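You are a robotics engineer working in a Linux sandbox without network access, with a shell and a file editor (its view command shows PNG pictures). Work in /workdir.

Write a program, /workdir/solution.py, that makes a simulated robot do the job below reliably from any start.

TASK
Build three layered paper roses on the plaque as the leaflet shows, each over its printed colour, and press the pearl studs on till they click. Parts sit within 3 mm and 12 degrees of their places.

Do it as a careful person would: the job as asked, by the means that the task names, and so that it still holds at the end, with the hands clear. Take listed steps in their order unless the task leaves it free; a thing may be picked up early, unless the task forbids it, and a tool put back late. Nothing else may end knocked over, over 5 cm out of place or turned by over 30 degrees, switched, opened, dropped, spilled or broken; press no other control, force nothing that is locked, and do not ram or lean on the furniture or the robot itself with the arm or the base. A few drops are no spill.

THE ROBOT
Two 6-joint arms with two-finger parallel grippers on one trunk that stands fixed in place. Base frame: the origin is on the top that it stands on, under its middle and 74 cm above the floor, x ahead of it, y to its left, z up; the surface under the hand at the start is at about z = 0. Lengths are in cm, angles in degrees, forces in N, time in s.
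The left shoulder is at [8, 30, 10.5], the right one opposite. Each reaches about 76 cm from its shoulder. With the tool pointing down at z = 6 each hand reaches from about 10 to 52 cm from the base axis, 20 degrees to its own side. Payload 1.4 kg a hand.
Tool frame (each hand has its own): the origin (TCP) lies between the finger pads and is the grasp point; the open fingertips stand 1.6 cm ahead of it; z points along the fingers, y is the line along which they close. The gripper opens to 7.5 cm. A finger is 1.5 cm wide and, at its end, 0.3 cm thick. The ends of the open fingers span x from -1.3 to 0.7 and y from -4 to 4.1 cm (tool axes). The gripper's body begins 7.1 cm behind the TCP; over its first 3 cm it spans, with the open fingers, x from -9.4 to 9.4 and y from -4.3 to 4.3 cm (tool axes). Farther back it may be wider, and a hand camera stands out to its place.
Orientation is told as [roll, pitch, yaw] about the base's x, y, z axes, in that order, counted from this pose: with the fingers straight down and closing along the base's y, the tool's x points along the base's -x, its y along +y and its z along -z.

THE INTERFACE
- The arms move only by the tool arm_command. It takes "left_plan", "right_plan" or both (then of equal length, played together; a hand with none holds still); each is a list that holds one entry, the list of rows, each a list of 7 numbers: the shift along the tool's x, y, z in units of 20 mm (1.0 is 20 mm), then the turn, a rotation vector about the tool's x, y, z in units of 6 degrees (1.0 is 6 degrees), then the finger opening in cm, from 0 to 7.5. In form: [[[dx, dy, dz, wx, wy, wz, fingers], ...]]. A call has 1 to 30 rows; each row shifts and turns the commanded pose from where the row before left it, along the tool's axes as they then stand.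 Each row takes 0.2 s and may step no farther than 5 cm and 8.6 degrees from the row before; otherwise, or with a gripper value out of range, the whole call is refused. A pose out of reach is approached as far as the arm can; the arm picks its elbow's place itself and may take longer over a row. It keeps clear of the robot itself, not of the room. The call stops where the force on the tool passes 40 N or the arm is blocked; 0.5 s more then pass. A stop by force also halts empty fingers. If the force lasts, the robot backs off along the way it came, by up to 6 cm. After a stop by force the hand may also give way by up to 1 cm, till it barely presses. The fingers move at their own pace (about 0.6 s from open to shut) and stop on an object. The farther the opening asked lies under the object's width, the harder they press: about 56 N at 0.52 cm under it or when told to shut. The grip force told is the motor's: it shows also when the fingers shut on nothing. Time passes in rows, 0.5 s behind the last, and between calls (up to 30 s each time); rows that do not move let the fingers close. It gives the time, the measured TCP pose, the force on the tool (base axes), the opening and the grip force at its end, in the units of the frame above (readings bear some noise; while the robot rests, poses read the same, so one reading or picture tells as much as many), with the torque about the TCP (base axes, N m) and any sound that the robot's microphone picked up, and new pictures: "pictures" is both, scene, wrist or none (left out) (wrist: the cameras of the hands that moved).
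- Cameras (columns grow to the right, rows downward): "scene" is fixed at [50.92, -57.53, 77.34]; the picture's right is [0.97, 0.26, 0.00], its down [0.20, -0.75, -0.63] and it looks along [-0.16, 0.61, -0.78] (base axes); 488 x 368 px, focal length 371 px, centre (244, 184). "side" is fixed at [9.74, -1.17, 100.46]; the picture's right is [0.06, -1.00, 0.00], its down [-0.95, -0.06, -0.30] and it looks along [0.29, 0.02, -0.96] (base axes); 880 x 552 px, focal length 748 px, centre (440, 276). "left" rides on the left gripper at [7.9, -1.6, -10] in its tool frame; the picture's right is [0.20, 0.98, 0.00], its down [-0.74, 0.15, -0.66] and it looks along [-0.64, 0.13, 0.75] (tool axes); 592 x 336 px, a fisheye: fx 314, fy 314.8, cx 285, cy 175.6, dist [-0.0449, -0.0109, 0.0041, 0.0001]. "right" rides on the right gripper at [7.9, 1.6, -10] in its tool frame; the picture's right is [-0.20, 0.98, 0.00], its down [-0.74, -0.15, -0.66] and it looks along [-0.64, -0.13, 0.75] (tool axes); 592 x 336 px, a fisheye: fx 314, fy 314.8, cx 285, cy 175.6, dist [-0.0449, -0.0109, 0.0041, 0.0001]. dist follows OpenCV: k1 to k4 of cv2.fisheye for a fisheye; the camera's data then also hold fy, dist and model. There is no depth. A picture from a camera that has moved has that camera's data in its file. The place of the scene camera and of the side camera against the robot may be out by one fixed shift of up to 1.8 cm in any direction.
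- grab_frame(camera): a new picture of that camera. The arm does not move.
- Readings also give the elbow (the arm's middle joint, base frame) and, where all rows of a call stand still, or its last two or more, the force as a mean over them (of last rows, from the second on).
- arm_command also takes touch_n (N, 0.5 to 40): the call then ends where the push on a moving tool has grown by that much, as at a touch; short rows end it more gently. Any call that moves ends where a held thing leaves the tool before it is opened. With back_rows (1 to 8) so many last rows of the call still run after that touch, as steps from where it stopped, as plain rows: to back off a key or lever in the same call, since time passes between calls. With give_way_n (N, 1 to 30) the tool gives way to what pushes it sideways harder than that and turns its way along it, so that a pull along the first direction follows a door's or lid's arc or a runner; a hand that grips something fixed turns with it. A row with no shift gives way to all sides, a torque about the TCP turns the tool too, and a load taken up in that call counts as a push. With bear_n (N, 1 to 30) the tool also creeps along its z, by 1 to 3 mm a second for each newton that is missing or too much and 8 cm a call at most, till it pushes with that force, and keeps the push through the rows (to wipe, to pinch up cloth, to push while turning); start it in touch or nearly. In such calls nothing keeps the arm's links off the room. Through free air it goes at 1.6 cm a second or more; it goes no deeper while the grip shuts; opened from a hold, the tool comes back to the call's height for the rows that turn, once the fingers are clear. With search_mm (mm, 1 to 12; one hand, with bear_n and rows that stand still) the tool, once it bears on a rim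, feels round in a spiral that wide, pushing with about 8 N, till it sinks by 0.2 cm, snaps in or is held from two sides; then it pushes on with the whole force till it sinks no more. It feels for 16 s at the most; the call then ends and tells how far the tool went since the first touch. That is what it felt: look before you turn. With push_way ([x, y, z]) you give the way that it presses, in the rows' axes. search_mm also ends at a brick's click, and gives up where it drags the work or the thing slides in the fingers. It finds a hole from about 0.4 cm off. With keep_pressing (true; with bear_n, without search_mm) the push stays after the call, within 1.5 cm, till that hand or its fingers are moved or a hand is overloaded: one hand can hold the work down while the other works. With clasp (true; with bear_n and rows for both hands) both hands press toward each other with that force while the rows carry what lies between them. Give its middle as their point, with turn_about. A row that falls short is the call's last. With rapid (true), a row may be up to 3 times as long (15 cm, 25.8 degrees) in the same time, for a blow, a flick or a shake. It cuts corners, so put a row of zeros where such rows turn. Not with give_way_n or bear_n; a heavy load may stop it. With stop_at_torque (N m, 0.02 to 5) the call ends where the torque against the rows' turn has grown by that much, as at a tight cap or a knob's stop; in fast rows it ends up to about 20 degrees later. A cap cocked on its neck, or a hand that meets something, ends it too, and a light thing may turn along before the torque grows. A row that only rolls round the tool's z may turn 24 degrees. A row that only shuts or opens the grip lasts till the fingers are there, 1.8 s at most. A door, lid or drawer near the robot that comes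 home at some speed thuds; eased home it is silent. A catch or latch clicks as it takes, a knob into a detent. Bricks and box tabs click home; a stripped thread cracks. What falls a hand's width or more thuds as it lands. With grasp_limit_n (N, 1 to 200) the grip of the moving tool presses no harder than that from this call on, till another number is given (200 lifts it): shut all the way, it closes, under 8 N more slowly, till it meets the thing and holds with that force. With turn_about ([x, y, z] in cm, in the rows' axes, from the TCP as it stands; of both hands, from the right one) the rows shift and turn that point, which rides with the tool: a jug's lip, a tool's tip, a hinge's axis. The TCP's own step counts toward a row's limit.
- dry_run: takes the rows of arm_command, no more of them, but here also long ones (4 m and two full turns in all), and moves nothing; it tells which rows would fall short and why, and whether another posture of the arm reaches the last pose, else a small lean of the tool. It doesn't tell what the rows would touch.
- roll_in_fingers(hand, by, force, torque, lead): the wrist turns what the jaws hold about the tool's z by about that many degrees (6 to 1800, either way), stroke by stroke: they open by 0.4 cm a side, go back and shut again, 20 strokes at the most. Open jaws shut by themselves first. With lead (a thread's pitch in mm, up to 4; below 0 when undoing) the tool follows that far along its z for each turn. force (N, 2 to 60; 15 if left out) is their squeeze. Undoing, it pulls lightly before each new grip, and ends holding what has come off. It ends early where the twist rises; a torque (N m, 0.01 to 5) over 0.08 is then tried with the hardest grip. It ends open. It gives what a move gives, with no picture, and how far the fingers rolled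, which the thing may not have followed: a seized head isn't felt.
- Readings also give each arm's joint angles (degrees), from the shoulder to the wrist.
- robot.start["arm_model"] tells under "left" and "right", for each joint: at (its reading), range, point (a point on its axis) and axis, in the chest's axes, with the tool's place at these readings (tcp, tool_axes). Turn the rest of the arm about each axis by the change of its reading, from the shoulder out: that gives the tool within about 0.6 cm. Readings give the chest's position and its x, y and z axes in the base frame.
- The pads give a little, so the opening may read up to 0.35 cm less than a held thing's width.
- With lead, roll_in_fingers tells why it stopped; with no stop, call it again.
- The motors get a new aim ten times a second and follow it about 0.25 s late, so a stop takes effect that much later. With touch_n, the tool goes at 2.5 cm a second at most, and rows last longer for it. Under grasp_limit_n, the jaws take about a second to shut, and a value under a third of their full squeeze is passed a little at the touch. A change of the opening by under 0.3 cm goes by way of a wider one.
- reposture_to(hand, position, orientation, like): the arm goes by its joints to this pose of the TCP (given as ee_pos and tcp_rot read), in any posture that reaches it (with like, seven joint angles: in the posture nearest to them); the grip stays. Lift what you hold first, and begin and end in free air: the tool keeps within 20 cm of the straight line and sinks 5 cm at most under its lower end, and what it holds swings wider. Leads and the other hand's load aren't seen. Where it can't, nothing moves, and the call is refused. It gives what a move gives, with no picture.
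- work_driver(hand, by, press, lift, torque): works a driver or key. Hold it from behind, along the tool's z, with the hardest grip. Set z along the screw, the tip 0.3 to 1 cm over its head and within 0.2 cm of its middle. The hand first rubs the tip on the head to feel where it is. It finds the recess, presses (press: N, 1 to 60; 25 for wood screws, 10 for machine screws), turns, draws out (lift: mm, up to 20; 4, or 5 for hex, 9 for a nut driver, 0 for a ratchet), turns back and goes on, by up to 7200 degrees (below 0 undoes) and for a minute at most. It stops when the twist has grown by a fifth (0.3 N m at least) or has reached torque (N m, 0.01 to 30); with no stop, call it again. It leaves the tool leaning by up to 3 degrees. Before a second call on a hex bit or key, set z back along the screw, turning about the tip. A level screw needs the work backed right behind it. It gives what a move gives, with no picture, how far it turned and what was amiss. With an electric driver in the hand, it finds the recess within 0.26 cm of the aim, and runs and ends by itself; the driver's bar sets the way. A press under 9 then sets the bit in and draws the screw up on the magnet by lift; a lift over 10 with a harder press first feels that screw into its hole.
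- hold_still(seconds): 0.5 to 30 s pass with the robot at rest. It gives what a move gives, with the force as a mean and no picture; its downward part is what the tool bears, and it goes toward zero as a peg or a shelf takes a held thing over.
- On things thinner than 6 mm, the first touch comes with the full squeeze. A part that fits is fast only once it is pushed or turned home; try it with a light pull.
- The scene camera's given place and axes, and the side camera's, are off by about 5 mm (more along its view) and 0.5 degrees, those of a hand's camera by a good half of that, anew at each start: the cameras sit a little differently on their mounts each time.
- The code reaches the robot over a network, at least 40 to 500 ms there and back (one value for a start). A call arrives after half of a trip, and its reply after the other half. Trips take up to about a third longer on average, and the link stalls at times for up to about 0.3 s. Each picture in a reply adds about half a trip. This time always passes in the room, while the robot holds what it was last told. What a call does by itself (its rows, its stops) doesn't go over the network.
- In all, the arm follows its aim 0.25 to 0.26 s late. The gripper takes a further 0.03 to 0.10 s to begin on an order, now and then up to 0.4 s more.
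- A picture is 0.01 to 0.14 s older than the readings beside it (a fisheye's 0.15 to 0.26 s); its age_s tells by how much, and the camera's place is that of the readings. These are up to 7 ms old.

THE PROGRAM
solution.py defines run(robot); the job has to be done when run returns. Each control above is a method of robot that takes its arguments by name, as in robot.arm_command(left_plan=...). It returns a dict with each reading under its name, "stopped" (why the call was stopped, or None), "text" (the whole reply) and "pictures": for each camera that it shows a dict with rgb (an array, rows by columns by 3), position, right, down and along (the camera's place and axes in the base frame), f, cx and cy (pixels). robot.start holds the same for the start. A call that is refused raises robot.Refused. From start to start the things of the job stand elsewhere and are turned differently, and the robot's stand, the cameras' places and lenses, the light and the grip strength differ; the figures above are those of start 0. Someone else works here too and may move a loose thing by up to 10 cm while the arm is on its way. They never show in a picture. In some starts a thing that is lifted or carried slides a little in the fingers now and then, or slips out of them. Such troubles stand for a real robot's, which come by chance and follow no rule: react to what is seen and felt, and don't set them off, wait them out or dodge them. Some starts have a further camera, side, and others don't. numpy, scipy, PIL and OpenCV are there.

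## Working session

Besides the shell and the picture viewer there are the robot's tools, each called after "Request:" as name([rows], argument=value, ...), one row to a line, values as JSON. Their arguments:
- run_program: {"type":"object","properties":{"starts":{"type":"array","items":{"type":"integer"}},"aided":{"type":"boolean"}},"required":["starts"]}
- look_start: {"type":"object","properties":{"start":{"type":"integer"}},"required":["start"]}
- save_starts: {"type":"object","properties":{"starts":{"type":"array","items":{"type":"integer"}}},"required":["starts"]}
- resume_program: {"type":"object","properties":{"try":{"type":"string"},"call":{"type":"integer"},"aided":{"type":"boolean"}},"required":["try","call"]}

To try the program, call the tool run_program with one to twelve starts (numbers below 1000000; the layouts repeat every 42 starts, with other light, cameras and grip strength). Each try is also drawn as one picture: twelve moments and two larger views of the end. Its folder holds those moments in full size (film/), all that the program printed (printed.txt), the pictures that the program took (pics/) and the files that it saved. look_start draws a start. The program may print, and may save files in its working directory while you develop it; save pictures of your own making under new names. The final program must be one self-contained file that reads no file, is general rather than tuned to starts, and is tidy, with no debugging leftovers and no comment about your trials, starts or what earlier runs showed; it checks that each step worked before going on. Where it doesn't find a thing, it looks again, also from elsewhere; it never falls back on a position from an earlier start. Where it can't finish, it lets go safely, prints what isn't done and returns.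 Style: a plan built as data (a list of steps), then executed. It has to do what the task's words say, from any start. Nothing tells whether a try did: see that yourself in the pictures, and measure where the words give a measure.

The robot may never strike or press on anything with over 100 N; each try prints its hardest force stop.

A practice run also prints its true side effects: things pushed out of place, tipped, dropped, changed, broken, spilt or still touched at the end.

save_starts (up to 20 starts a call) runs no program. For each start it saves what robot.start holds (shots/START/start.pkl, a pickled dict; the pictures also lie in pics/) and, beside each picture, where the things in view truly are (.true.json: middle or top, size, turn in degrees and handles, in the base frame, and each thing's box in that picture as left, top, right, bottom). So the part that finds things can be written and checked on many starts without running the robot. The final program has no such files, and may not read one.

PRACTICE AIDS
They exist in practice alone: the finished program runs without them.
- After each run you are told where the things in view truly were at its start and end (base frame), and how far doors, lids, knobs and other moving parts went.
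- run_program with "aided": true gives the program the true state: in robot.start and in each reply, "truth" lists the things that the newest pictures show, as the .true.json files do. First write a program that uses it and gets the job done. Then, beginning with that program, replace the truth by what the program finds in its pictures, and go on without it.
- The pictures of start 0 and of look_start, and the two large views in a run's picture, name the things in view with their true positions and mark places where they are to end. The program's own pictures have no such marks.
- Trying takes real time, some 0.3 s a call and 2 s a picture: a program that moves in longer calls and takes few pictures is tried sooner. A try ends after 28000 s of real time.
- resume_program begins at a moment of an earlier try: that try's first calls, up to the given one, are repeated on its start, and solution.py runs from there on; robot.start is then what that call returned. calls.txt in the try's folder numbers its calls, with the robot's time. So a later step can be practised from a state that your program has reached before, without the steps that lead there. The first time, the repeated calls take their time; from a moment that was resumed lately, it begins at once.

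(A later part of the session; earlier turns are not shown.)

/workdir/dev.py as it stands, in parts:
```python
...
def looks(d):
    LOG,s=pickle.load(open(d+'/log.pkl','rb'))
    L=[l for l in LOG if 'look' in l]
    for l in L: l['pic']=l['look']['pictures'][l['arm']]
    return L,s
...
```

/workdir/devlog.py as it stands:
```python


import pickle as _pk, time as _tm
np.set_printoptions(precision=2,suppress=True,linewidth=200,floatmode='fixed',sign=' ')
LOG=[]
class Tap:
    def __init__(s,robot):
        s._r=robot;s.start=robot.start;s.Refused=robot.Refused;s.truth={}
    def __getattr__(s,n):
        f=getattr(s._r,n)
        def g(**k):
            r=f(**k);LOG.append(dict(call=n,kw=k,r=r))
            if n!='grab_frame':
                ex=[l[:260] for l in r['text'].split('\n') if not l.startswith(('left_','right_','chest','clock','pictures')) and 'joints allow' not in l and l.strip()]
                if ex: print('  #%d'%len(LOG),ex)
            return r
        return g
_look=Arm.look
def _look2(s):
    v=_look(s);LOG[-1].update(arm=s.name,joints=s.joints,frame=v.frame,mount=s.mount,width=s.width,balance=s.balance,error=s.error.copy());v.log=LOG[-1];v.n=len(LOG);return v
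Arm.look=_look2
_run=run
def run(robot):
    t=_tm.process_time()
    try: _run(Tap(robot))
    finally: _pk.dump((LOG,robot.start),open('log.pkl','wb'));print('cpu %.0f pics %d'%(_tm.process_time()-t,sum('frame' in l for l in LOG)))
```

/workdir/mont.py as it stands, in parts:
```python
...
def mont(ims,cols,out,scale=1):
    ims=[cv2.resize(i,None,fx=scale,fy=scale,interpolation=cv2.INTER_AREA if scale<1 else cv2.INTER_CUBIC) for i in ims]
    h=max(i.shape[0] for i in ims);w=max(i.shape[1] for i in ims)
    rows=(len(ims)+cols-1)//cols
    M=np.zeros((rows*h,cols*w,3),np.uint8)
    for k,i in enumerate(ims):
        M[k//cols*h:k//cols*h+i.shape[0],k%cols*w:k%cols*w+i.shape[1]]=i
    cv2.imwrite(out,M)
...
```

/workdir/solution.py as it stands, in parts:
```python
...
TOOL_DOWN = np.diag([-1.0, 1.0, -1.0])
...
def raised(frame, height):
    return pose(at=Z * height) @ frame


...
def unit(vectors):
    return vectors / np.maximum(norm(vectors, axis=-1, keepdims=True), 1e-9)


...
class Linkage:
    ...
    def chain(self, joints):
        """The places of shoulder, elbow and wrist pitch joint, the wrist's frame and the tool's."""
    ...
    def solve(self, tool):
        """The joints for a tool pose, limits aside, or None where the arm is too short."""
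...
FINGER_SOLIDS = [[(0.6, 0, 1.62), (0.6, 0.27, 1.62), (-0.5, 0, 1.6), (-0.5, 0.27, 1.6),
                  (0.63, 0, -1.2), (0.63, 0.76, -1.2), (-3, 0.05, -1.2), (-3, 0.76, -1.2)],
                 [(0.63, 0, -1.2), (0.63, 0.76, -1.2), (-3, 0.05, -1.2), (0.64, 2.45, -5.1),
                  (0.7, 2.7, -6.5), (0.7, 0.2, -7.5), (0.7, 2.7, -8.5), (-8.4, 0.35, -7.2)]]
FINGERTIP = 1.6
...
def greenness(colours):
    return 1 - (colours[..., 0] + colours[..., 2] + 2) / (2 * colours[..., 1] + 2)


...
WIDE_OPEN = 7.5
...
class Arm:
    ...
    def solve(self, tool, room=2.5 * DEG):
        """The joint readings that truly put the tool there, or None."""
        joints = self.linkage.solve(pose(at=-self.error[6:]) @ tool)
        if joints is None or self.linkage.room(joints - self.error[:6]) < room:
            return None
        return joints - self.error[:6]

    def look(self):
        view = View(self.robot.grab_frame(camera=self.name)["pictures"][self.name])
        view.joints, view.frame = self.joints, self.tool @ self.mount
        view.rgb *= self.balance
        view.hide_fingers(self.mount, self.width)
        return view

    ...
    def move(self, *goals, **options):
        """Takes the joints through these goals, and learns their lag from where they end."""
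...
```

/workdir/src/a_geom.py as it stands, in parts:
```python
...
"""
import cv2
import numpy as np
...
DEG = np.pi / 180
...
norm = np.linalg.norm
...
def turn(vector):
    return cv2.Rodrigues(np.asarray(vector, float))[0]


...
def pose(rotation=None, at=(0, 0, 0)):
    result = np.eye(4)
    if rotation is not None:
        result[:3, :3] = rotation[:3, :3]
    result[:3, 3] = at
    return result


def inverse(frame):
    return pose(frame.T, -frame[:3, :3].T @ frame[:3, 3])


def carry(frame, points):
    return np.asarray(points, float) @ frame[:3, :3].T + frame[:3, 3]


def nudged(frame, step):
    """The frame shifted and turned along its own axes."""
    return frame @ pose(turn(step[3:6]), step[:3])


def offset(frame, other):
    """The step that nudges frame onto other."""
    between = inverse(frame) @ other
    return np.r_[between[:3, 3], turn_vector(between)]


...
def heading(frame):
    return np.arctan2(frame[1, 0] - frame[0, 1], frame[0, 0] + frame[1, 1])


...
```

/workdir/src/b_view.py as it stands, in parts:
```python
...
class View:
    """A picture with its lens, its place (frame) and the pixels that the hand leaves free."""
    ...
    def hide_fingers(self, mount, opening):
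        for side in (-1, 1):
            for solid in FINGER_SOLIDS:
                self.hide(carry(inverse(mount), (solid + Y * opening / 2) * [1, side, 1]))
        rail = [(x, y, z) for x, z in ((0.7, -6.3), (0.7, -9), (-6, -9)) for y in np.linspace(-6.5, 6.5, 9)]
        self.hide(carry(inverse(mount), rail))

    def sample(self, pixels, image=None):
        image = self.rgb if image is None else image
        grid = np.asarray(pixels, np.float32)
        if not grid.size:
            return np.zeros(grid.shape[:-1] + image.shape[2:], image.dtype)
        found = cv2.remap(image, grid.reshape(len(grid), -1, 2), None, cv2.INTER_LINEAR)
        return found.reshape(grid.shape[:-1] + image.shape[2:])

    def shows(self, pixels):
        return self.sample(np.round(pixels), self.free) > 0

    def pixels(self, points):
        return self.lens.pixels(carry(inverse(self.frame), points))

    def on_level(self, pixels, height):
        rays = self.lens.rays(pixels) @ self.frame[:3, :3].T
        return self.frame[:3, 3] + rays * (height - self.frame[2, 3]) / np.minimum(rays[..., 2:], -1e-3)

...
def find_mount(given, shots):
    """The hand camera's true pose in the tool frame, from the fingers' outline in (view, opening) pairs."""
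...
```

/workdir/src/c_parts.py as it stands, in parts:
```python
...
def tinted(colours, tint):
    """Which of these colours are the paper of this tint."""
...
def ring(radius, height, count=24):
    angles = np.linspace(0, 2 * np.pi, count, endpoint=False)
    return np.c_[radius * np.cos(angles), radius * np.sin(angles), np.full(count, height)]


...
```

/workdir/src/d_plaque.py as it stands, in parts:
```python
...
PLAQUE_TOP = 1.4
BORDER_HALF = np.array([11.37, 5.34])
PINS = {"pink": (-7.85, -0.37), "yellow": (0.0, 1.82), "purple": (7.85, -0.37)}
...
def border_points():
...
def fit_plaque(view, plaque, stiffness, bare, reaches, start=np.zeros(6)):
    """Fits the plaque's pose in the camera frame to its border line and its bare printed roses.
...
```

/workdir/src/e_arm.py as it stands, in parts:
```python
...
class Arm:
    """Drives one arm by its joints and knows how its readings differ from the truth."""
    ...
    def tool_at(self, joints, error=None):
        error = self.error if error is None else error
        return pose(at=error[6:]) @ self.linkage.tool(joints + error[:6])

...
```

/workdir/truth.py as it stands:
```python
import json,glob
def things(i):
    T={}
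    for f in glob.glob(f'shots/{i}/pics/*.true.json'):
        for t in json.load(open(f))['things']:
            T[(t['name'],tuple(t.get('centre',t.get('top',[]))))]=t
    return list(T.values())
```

Request:
run_program(starts=[0], aided=true)

```text
start 0: the program ran to its end; ended at 253 s after 176 calls; force stops 0; side effects: none; picture: runs/012_start0/film.png
truly, at the start (base frame, cm): rose plaque middle [37.6, 10.8, 2.0], turned -14.0 degrees; paper leaf pair middle [28.2, 27.6, 0.8], turned 4.0 degrees; large pink petal layer middle [37.7, 39.2, 1.2], turned -80.0 degrees; medium pink petal layer middle [49.9, -27.3, 1.2], turned -95.0 degrees; small pink petal layer middle [43.6, -2.5, 0.6], turned 124.0 degrees; paper leaf pair middle [37.5, 28.3, 0.8], turned 4.0 degrees; large yellow petal layer middle [46.0, 35.0, 1.2], turned 167.0 degrees; medium yellow petal layer middle [40.7, -22.7, 1.2], turned -125.0 degrees; small yellow petal layer middle [50.2, -4.2, 0.6], turned 95.0 degrees; paper leaf pair middle [46.9, 28.9, 0.8], turned 4.0 degrees; large purple petal layer middle [20.2, 35.1, 1.0], turned 148.0 degrees; medium purple petal layer middle [14.8, -0.6, 0.8], turned -128.0 degrees; small purple petal layer middle [57.9, -23.3, 0.6], turned 126.0 degrees; pearl stud middle [17.2, 11.0, 0.7], turned 103.0 degrees; pearl stud middle [40.4, -33.4, 0.7], turned 51.0 degrees; pearl stud middle [44.3, -34.3, 0.7], turned 125.0 degrees
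truly, at the end (base frame, cm): rose plaque middle [37.6, 10.8, 2.0], turned -14.0 degrees; paper leaf pair middle [28.2, 27.6, 0.8], turned 4.0 degrees; large pink petal layer middle [37.7, 39.2, 1.2], turned -80.0 degrees; medium pink petal layer middle [49.9, -27.3, 1.2], turned -95.0 degrees; small pink petal layer middle [43.6, -2.5, 0.6], turned 124.0 degrees; paper leaf pair middle [37.5, 28.3, 0.8], turned 4.0 degrees; large yellow petal layer middle [46.0, 35.0, 1.2], turned 167.0 degrees; medium yellow petal layer middle [40.7, -22.7, 1.2], turned -125.0 degrees; small yellow petal layer middle [50.2, -4.2, 0.6], turned 95.0 degrees; paper leaf pair middle [46.9, 28.9, 0.8], turned 4.0 degrees; large purple petal layer middle [20.2, 35.1, 1.0], turned 148.0 degrees; medium purple petal layer middle [14.8, -0.6, 0.8], turned -128.0 degrees; small purple petal layer middle [57.9, -23.3, 0.6], turned 126.0 degrees; pearl stud middle [17.2, 11.0, 0.7], turned 103.0 degrees; pearl stud middle [40.4, -33.4, 0.7], turned 51.0 degrees; pearl stud middle [44.3, -34.3, 0.7], turned 125.0 degrees
0.9/1.9 0.9/1.4 0.7/-2.4 0.5/0.1 0.5/0.1 0.6/-0.2 0.8/0.1 0.6/0.3 0.1/-0.1
0.8/0.4 0.3/0.2 0.3/-0.0
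2.2/3.1 1.5/2.4 0.9/-2.3 1.0/-1.7 0.7/0.4 0.9/0.2 0.8/0.2 0.9/0.5 0.5/0.3 0.3/0.1
2.1/0.0 1.4/0.4 0.4/0.5 0.8/0.7 0.4/-1.0 0.4/-0.7 0.4/-0.4 0.8/-0.4 1.1/0.8 1.1/0.9
2.0/0.4 1.5/-1.1 0.8/0.7 0.5/0.6 0.4/0.5 0.8/0.3 0.5/-0.5 0.6/-0.6 0.5/-0.6 0.7/-0.2
1.4/-0.3 1.0/-0.2 0.3/0.1 0.3/0.1
2.8/2.0 0.4/1.3 0.5/0.8 1.3/-0.3 1.3/-0.5 1.0/-0.7 0.7/-0.8 0.6/-0.4 0.5/-0.3 1.4/0.8
2.3/0.4 1.8/0.2 1.1/0.0 0.4/0.0 0.3/0.3 0.4/0.1 0.5/0.0 0.7/-0.2 0.5/-0.3 0.9/-0.2
0.9/1.9 0.4/0.7 0.6/0.2 0.7/0.1 0.7/-0.0 0.4/-0.2 0.6/-0.1 0.5/-0.4 0.3/-0.4
1.5/0.2 0.6/0.0 1.7/0.0 1.0/0.1 0.7/-0.1 0.7/-0.2 0.7/-0.2 1.0/-0.1 0.9/-0.3 0.3/-0.3
1.6/0.1 0.4/0.4 0.4/0.1 0.2/0.1
0.9/0.4 0.6/0.2 0.3/0.2 0.2/0.0
0.1/-1.4 0.6/-1.0 0.8/0.6 0.7/0.6 1.1/0.5 0.5/0.3 0.6/0.2 0.4/0.0 0.8/0.1 0.7/-0.3
2.9/1.5 0.2/-0.2
1.8/0.6 0.7/-0.5 0.6/-0.5 0.9/-0.7 0.6/-0.5 0.6/-0.4 0.1/-0.2
2.2/2.0 1.2/1.6 1.3/1.5 0.9/1.0 0.5/0.2 0.4/-0.0 0.1/-0.2
1.7/-1.4 1.0/-1.6 0.7/-1.4 0.6/-0.1 0.6/0.2 0.5/0.2 0.4/0.4 0.3/0.4 0.2/0.4
1.8/0.7 0.5/0.7 0.3/0.5
2.1/3.6 1.4/0.8 1.5/1.0 0.9/0.8 0.0/-1.9 0.1/-1.5 0.2/-1.1 1.4/0.4 0.4/0.4 0.4/0.5
2.1/-0.7 0.3/-0.6 1.2/-0.6 1.0/-0.5 0.8/-0.4 0.2/-0.2
1.2/-3.2 0.2/0.2
0.9/-0.3 1.2/-0.4 0.9/-0.3 0.7/0.0 0.7/0.2 1.3/0.1 1.0/0.3 0.4/0.3 0.3/0.3 0.7/0.4
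3.1/-0.6 1.7/-1.0 0.5/2.2 1.0/1.4 0.8/1.4 0.3/0.9 0.2/0.6
3.3/0.7 2.4/-0.6 3.9/3.2 1.8/1.5 1.3/1.1 0.5/0.7 0.7/-0.0 0.5/-0.2 0.5/-0.5 0.9/-0.7
[[ 0.44  1.51  1.08  1.31  1.20  0.96]
 [ 0.35  1.37  0.73  1.40  1.17  0.91]]
cpu 1 pics 0
```

```bash
cd /workdir && cat >> src/c_parts.py <<'E'


def patches(view, tint, least=20):
    """The pixels of each connected patch of this tint."""
    mask = tinted(cv2.GaussianBlur(view.rgb, (0, 0), 0.9), tint).astype(np.uint8) & view.free
    count, labels, stats, _ = cv2.connectedComponentsWithStats(cv2.morphologyEx(mask, cv2.MORPH_OPEN, np.ones((3, 3))))
    return [np.argwhere(labels == k)[:, ::-1] for k in range(1, count) if least <= stats[k, 4] < 30000]
E
cat >> src/d_plaque.py <<'E'


def spot_plaque(view):
    """Rough poses of the plaque, from pairs of rose colours that lie as far apart as its pins."""
    roses = []
    for colour in PINS:
        for patch in patches(view, colour):
            rim = view.on_level(cv2.convexHull(patch.astype(np.int32))[:, 0], PLAQUE_TOP)[:, :2].astype(np.float32)
            middle, radius = cv2.minEnclosingCircle(rim)
            around = view.pixels(ring(radius + 1.2, PLAQUE_TOP) + [*middle, 0])[None]
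            paper = tinted(view.sample(around), "pearl")[view.shows(around)]
            if 1.4 < radius < 4.5 and len(paper) and paper.mean() > 0.5:
                roses.append((colour, np.array(middle)))
    guesses = []
    for (first, here), (second, there) in itertools.combinations(roses, 2):
        seen, printed = there - here, np.subtract(PINS[second], PINS[first])
        if first != second and 0.8 < norm(seen) / norm(printed) < 1.25:
            turned = turn(Z * (np.arctan2(*seen[::-1]) - np.arctan2(*printed[::-1])))
            eye = view.frame[:3, 3]
            pin = eye + (np.r_[here, PLAQUE_TOP] - eye) * norm(printed) / norm(seen)
            guesses.append(pose(turned, pin - turned @ [*PINS[first], 0]))
    return guesses


def loose(shift, tilt, spin):
    """A stiffness for fits, from the expected shift (one or three values), tilt and turn."""
    return np.diag(1 / np.r_[np.broadcast_to(shift, 3), tilt, tilt, spin])


def find_plaque(view, guesses, bare, stiffness, reaches=(12, 8, 4, 2)):
    """The best fit from these rough poses: pose in the camera frame and information, or None."""
    best, most = None, 0
    for guess in guesses:
        expected = inverse(view.frame) @ guess
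        step, information, matches, _ = fit_plaque(view, expected, stiffness, bare, reaches)
        on_border = (abs(matches[:, :2]) == BORDER_HALF).any(1).sum()
        visible = view.shows(view.lens.pixels(carry(nudged(expected, step), border_points()[0]))).sum()
        if on_border > max(14, 0.55 * visible) and len(matches) > most:
            best, most = (nudged(expected, step), information), len(matches)
    return best


def calibrate(arms, sightings):
    """Sets each arm's errors from (arm, joints, plaque in camera, information); gives the plaque's pose."""
    def plaque_at(x):
        return pose(turn(Z * x[2]), [x[0], x[1], PLAQUE_TOP])

    def misfit(x):
        errors = dict(zip(arms, x[3:].reshape(-1, 9)))
        rows = [error / np.repeat([2 * DEG, 0.8], [6, 3]) for error in errors.values()]
        for (arm, joints, seen, _), weight in zip(sightings, weights):
            row = weight @ offset(seen, inverse(arm.tool_at(joints, errors[arm]) @ arm.mount) @ plaque_at(x))
            rows.append(row / (1 + row @ row / 16) ** 0.25)
        return np.concatenate(rows)

    play = np.diag(np.repeat([0.12, 0.25 * DEG], 3) ** 2)
    weights = [np.linalg.inv(np.linalg.cholesky(np.linalg.inv(sighting[3]) + play)) for sighting in sightings]
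    arm, joints, seen, _ = sightings[0]
    first = arm.tool_at(joints) @ arm.mount @ seen
    fit = least_squares(misfit, np.r_[first[:2, 3], heading(first), np.ravel([arm.error for arm in arms])]).x
    for arm, error in zip(arms, fit[3:].reshape(-1, 9)):
        arm.error = error
    return plaque_at(fit)
E
sed -i 's/^import cv2$/import itertools\n\nimport cv2/' src/a_geom.py
cat >> src/b_view.py <<'E'


def white_balance(views):
    """The gains that give the green table top its usual colour."""
    colours = np.concatenate([cv2.blur(view.rgb, (5, 5))[view.free > 0][::7] for view in views])
    ratios = (colours / colours[:, 1:2].clip(1))[(colours[:, 1] > 70) & (colours.max(1) < 235)]
    table = ratios[abs(ratios[:, 0] + ratios[:, 2] - 1.72) < 0.12]
    return (np.array([0.86, 1, 0.86]) / np.median(table, axis=0)).astype(np.float32)
E
cat > t9.py <<'E'
from dev import *
class Rb: pass
out=[]
for d in sorted(glob.glob('runs/009*')):
    L,s=looks(d);rb=Rb();rb.start=s;A={n:Arm(rb,n) for n in ('left','right')};S=[];V=[]
    t=time.time()
    for n,a in A.items():
        LL=[l for l in L if l['arm']==n and l['tag']=='survey'];vs=[View(l['pic']) for l in LL]
        a.mount=find_mount(a.given_mount,[(v,l['w']) for v,l in zip(vs,LL)])
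        for v,l in zip(vs,LL): v.hide_fingers(a.mount,l['w']);v.frame=a.tool_at(l['q'])@a.mount;v.joints=l['q'];V.append((a,v))
        a.balance=white_balance(vs);print(n,a.balance,np.array([white_balance([v])[::2] for v in vs]).T.ravel())
        for v in vs:
            v.rgb*=a.balance;g=spot_plaque(v);f=find_plaque(v,g,PINS,loose(2,.07,.1))
            if f: S.append((a,v.joints,*f))
            print(len(g),f is not None,end='; ')
        print()
    P=calibrate(list(A.values()),S);pl=[t for l in L for t in l['look']['truth'] if 'plaque' in t['name']][0]
    print(P[:2,3],heading(P)/DEG,pl['centre'],pl['yaw'],time.time()-t)
    gx,gy=np.meshgrid(np.arange(80,-10,-.2),np.arange(85,-85,-.2),indexing='ij');G=np.dstack([gx,gy,0*gx]);M=np.zeros(G.shape,np.float32);B=np.full(gx.shape,1e9)
    for a,v in V:
        v.frame=a.tool_at(v.joints)@a.mount;p=v.pixels(G);dd=norm(G-v.frame[:3,3],axis=2);m=v.shows(p)&(dd<B);M[m]=v.sample(p)[m];B[m]=dd[m]
    out.append(M[...,::-1].clip(0,255).astype(np.uint8))
mont(out,2,'tmp/m.png')
E
python3 t9.py
```

```text
left [1.006 1.    0.941] [1.003 1.004 1.007 1.008 1.009 0.944 0.943 0.944 0.942 0.938]
1 True; 3 True; 2 True; 4 True; 1 False; 
right [0.984 1.    0.959] [0.99  0.988 0.982 0.98  0.98  0.958 0.959 0.959 0.96  0.96 ]
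4 True; 0 False; 0 False; 1 False; 0 False; 
[37.655 10.758] -14.13192820987798 [37.6, 10.8, 2.0] -14.0 2.9507832527160645
left [0.972 1.    0.965] [0.978 0.971 0.974 0.973 0.97  0.977 0.967 0.969 0.965 0.959]
0 False; 3 True; 3 True; 1 True; 0 False; 
right [0.873 1.    1.046] [0.872 0.875 0.872 0.873 0.877 1.041 1.048 1.046 1.046 1.056]
4 True; 0 False; 1 True; 0 False; 0 False; 
[26.216 15.06 ] -93.72721634992168 [25.7, 15.5, 2.0] -92.0 2.438631296157837
left [0.955 1.    0.99 ] [0.956 0.954 0.955 0.956 0.955 0.994 0.992 0.992 0.992 0.984]
4 True; 1 False; 1 False; 1 False; 1 False; 
right [0.981 1.    0.962] [0.983 0.98  0.984 0.978 0.98  0.964 0.964 0.965 0.956 0.96 ]
2 True; 4 True; 5 True; 3 False; 0 False; 
[36.39  -6.282] -90.98019880254945 [36.7, -6.2, 2.0] -91.0 2.888028144836426
left [0.958 1.    0.967] [0.957 0.956 0.959 0.959 0.959 0.97  0.968 0.97  0.967 0.962]
4 True; 3 True; 1 True; 0 False; 0 False; 
right [0.925 1.    1.01 ] [0.922 0.923 0.924 0.926 0.928 1.01  1.012 1.009 1.006 1.013]
3 True; 2 True; 1 False; 1 False; 0 False; 
[34.535  4.963] -89.84443794147468 [34.8, 4.9, 2.0] -90.0 2.5863423347473145
```

View /workdir/tmp/m.png

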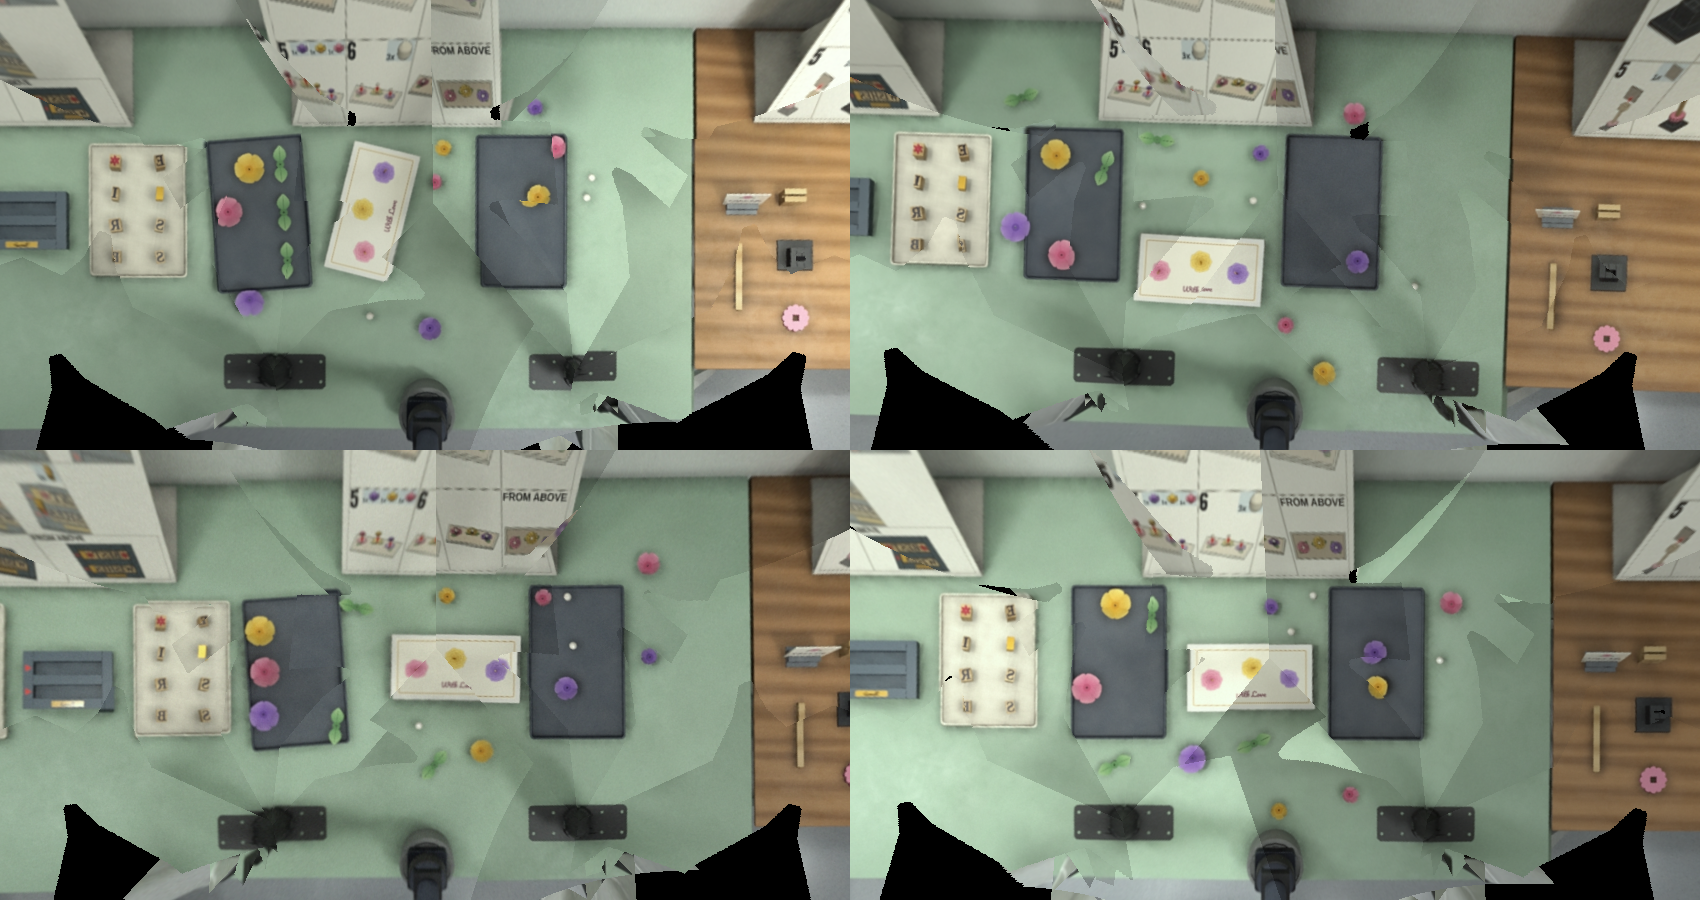

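```bash
cd /workdir && cat > src/f_room.py <<'E'


# ---------------------------------------------------------------- the room

CELL = 0.5
MAP_X, MAP_Y = np.arange(-8, 82, CELL), np.arange(-90, 90, CELL)
MAP = np.dstack([*np.meshgrid(MAP_X, MAP_Y, indexing="ij"), np.zeros((len(MAP_X), len(MAP_Y)))])
STAND_SLOPE, STAND_HEIGHT, STAND_DEPTH = 63 * DEG, 28, 16
TRAVEL_HEIGHT = 6.2

# Balls (x, y, z, radius) that cover the gripper's body and its camera, in the tool frame.
HAND_BALLS = np.array([(x, y, -9.3, 2.3) for x in (-7.2, -4.2, -1.2) for y in (-2.8, 0, 2.8)]
                      + [(8.2, y, -10.3, 2.8) for y in (-1.8, 1.8)] + [(3.5, 0, -11.5, 2.5), (-4.4, 0, -12.5, 3.6)])


def cells(points):
    rows = np.round((np.asarray(points)[..., :2] - MAP[0, 0, :2]) / CELL).astype(int)
    return tuple(np.moveaxis(np.clip(rows, 0, np.subtract(MAP.shape[:2], 1)), -1, 0))


def is_table(colours):
    balance = (colours[..., 0] - colours[..., 2]) / colours[..., 1].clip(1)
    return (abs(greenness(colours) - 0.16) < 0.075) & (abs(balance) < 0.1) & (colours[..., 1] > 35)


def is_tray(colours):
    red, green, blue = np.moveaxis(colours, -1, 0)
    return (blue > 1.07 * green) & (blue < 1.45 * green) & (red < 1.05 * green) & (green < 150)


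def finger_points(opening):
    """Points on both fingers, in the tool frame."""
    points = [np.linspace(solid[k], solid[k + 4], 5) for solid in FINGER_SOLIDS for k in range(4)]
    points = np.concatenate(points + [[(0.05, 0, FINGERTIP), (0.05, 0.27, FINGERTIP)]]) + Y * opening / 2
    return np.r_[points, points * [1, -1, 1]]


class Room:
    """The table top, the leaflet stands at its back and the wall, as seen from above."""

    def __init__(self, views, bases):
        table, tray, seen = np.zeros((3, *MAP.shape[:2]))
        for view in views:
            pixels = view.pixels(MAP)
            colours = view.sample(pixels, cv2.blur(view.rgb, (3, 3)))
            shown = view.shows(pixels)
            table, tray, seen = table + shown * is_table(colours), tray + shown * is_tray(colours), seen + shown
        labels, _ = ndimage.label(ndimage.binary_opening(ndimage.binary_closing(table + tray > 0), iterations=3))
        self.top = ndimage.binary_fill_holes(labels == np.bincount(labels[labels > 0]).argmax())
        self.bare = self.top & (table > 0.5 * seen)
        self.trays = ndimage.binary_opening(self.top & (tray > 0.5 * seen), iterations=3)
        back = np.where(self.top, MAP[..., 0], 0).max(0)
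        back = ndimage.grey_closing(back, 24)
        self.foot = np.median(back[abs(MAP_Y - 8) < 12])
        self.wall = max(self.foot + STAND_DEPTH, np.percentile(back, 90) - 1)
        self.beside_stand = (ndimage.distance_transform_edt(back > self.foot + 4) - 1) * CELL
        self.posts = [(np.zeros(2), 4.5)] + [(base, 4.5) for base in bases]

    def gaps(self, points):
        """How far each point is from the stands, the wall and the robot's posts."""
        x, z = points[:, 0], points[:, 2]
        front = (self.foot - x) * np.sin(STAND_SLOPE) + z * np.cos(STAND_SLOPE)
        stand = np.maximum.reduce([front, self.beside_stand[cells(points)[1]], z - STAND_HEIGHT])
        posts = [norm(points[:, :2] - place, axis=1) - radius for place, radius in self.posts]
        return np.minimum.reduce([stand, self.wall - x, *posts])

    def clearance(self, arm, joints, opening=WIDE_OPEN):
        """How far the arm is from anything tall, and its hand's body from what lies on the table."""
        places, wrist, tool = arm.linkage.chain(joints + arm.error[:6])
        middles = np.r_[carry(tool, HAND_BALLS[:, :3]), carry(wrist, [X * 0, X * 4.5]), places[2:]] + arm.error[6:]
        radii = np.r_[HAND_BALLS[:, 3], 3.6, 3.6, 4.5]
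        fingers = carry(tool, finger_points(opening)) + arm.error[6:]
        return min((np.minimum(self.gaps(middles), middles[:, 2]) - radii).min(), self.gaps(fingers).min() + 1.5)

    def route(self, arm, goal, hanging=0.0):
        """Joint goals that lead there high enough for the fingers and what hangs below them."""
        def room_on(goals):
            path = np.concatenate([np.linspace(*pair, 16) for pair in zip([arm.joints] + goals, goals)])
            tips = np.array([carry(arm.tool_at(joints), fingers)[:, 2].min() - hanging for joints in path])
            free = np.array([self.clearance(arm, joints, arm.opening) for joints in path])
            return min(tips.min() - min(tips[0], tips[-1], TRAVEL_HEIGHT) + 0.4,
                       free.min() - min(free[0], free[-1], 3) + 0.4)

        def drawn_in(joints, share):
            return np.r_[joints[0], joints[1:4] + share * (np.radians([5, 88, 85]) - joints[1:4]), joints[4:]]

        fingers = finger_points(arm.opening)
        routes = [[goal]] + [[drawn_in(arm.joints, share), drawn_in(goal, share), goal] for share in (0.25, 0.6, 1)]
        return next((goals for goals in routes if room_on(goals) > 0), None) or max(routes, key=room_on)

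    def vantages(self, arm, point, distance):
        """Joints from which the hand's camera sees this point ahead of the fingers, steepest view first."""
        bearing = np.arctan2(*(point[:2] - arm.linkage.base)[::-1])
        sight = unit(np.array([0, -0.25, 1]))
        found = []
        for pitch, roll, spin in itertools.product((5, -10, -25, -40), (-30, 0, 30), (-100, -60, 0, 60, 100)):
            turned = pose(turn(Z * bearing) @ turn(Y * pitch * DEG) @ turn(X * roll * DEG) @ turn(Z * spin * DEG) @ TOOL_DOWN)
            tool = pose(turned, point - carry(turned @ arm.mount, sight * distance))
            joints = arm.solve(tool)
            high = carry(tool, finger_points(WIDE_OPEN))[:, 2].min() > TRAVEL_HEIGHT + 2
            if joints is not None and high and self.clearance(arm, joints) > 4:
                found.append((((tool @ arm.mount)[:3, :3] @ sight)[2], joints))
        return [joints for _, joints in sorted(found, key=lambda entry: entry[0])]
E
cat > e9.py <<'E'
def survey(robot):
    A=[Arm(robot,'left'),Arm(robot,'right')];S=[];V=[]
    for a in A:
        a.move(np.radians([0,5,70,85,0,0]),np.radians([65*a.linkage.side,0,80,85,0,0]))
    for a in A:
        s=a.linkage.side;shots=[]
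        for sw,w in ((108,7.5),(72,5),(36,2.5),(0,0),(-36,0),(-68,0)):
            a.move(np.radians([sw*s,5,70,85,-35*s,90*s]),opening=w)
            r=robot.grab_frame(camera=a.name);v=View(r['pictures'][a.name]);v.joints=a.joints;shots.append((v,a.width));LOG[-1].update(arm=a.name,joints=a.joints,width=a.width,survey=1)
            for t in r.get('truth',[]): TRUTH[(t['name'],tuple(t['centre']))]=t
        a.move(np.radians([65*s,0,80,85,0,0]),opening=7.5)
        a.mount=find_mount(a.given_mount,shots)
        for v,w in shots: v.hide_fingers(a.mount,w);v.frame=a.tool_at(v.joints)@a.mount;V.append((a,v))
        a.balance=white_balance([v for v,w in shots])
        for v,w in shots:
            v.rgb*=a.balance;f=find_plaque(v,spot_plaque(v),PINS,loose(2,.07,.1))
            if f: S.append((a,v.joints,*f))
    def update():
        P=calibrate(A,S)
        for a,v in V: v.frame=a.tool_at(v.joints)@a.mount
        return P,Room([v for a,v in V],[a.linkage.base for a in A])
    P,room=update();n0=len(S)
    for a in A:
        C=room.vantages(a,P[:3,3],24) or room.vantages(a,P[:3,3],32);ch=C[:1]
        while 0<len(ch)<min(3,len(C)): ch.append(max(C[:12],key=lambda q:min(norm(q-c) for c in ch)))
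        for q in ch:
            a.move(*room.route(a,q),opening=0);v=a.look();f=find_plaque(v,[P]+spot_plaque(v),PINS,loose(2,.07,.1))
            if f: S.append((a,v.joints,*f))
            print(f is not None,end=' ')
        a.move(*room.route(a,np.radians([65*a.linkage.side,0,80,85,0,0])),opening=7.5)
    P,room=update();print(n0,'plaque',P[:2,3],round(heading(P)/DEG,1),'foot',room.foot,room.wall)
    return A,P,room
TRUTH={}
E
cat > e10.py <<'E'
def run(robot):
    A,P,room=survey(robot);rng=np.random.default_rng(0)
    for a in A:
        for t in list(TRUTH.values()):
            c=np.array(t['centre'])
            if 'plaque' in t['name'] or np.sign(c[1])!=a.linkage.side or c[0]<14 or c[0]>50: continue
            for _ in range(200):
                d=c[:2]-a.linkage.base;sw=np.arctan2(d[1],d[0])
                T=pose(turn(Z*sw)@turn(Y*rng.uniform(-30,15)*DEG)@turn(X*rng.uniform(-20,20)*DEG)@turn(Z*rng.uniform(-95,95)*DEG)@TOOL_DOWN,c)
                T=T@pose(at=[1,0,-rng.uniform(4,6)]);q=a.solve(T);q2=a.solve(raised(T,3.5));F=carry(T,finger_points(7.5))
                if q is None or q2 is None or room.clearance(a,q)<3 or F[:,2].min()<(5.2 if (abs(carry(inverse(P),F)[:,:2])<[11,5]).all(1).any() else 2.8): continue
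                try:
                    a.move(*room.route(a,q2),q);a.look();LOG[-1]['target']=t;a.move(q2)
                except Trouble as e: print(e)
                break
        a.move(*room.route(a,np.radians([65*a.linkage.side,0,80,85,0,0])),opening=7.5)
E
cat src/*.py e9.py e10.py devlog.py > solution.py; python3 - <<'E'
from truth import things
import numpy as np
for i in range(40):
    T=things(i);p=[t for t in T if 'plaque' in t['name']]
    d=[min(np.hypot(t['centre'][0]-6,abs(t['centre'][1])-30) for _ in [0]) for t in T if 'plaque' not in t['name']]
    print(i,len(T),p and (p[0]['centre'][:2],p[0]['yaw']),'%.0f-%.0f'%(min(d),max(d)),max(t['tilt'] for t in T),end=' | ' if i%2==0 else '\n')
E
```

```text
0 16 ([37.6, 10.8], -14.0) 15-52 12 | 1 16 ([19.5, -0.4], -42.0) 9-48 3
2 16 ([36.7, -6.2], -91.0) 22-53 9 | 3 16 ([36.7, -4.9], -92.0) 14-59 10
4 16 ([34.8, -24.4], -87.0) 12-47 11 | 5 16 ([34.6, -4.7], -90.0) 12-56 5
6 16 ([34.8, 4.9], -90.0) 12-52 0 | 7 16 ([31.3, 14.3], 10.0) 14-53 0
8 16 ([36.7, 6.0], -87.0) 15-56 5 | 9 16 ([31.8, 15.5], -114.0) 9-56 0
10 16 ([23.3, -4.4], 145.0) 11-50 13 | 11 16 ([33.2, -2.4], -179.0) 16-52 10
12 16 ([25.7, 15.5], -92.0) 18-57 11 | 13 16 ([35.4, -15.0], -88.0) 11-53 10
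14 16 ([35.8, -14.5], -90.0) 13-49 9 | 15 16 ([35.8, -9.5], -90.0) 19-50 0
16 16 ([36.8, 1.6], 34.0) 11-57 8 | 17 16 ([35.8, 5.5], -90.0) 12-55 0
18 16 ([35.8, 15.5], -90.0) 17-56 11 | 19 16 ([35.5, 24.7], -90.0) 15-62 12
20 16 ([30.8, -9.5], -90.0) 17-49 8 | 21 16 ([19.7, 5.3], 93.0) 11-51 0
22 16 ([35.8, -4.5], -90.0) 11-46 5 | 23 16 ([31.2, 6.4], -91.0) 18-48 11
24 16 ([30.8, -11.0], 179.0) 15-56 0 | 25 16 ([35.2, -13.4], -91.0) 17-56 3
26 16 ([36.7, -6.0], -90.0) 10-50 13 | 27 16 ([35.8, 5.5], -90.0) 16-54 3
28 16 ([35.9, -13.1], -94.0) 12-56 9 | 29 16 ([34.4, 0.0], -92.0) 14-51 10
30 16 ([35.2, 3.5], -180.0) 17-59 151 | 31 16 ([33.4, 5.9], -94.0) 15-51 12
32 16 ([39.3, -28.8], 4.0) 15-55 11 | 33 16 ([25.2, 5.4], 122.0) 16-57 12
34 16 ([27.9, -19.2], -170.0) 22-54 13 | 35 16 ([31.3, 25.6], -53.0) 10-59 7
36 16 ([29.4, 5.6], -25.0) 8-53 6 | 37 16 ([35.8, -4.5], -90.0) 12-53 1
38 16 ([34.4, -4.6], -87.0) 14-57 0 | 39 16 ([36.0, 8.7], -91.0) 14-52 11
```

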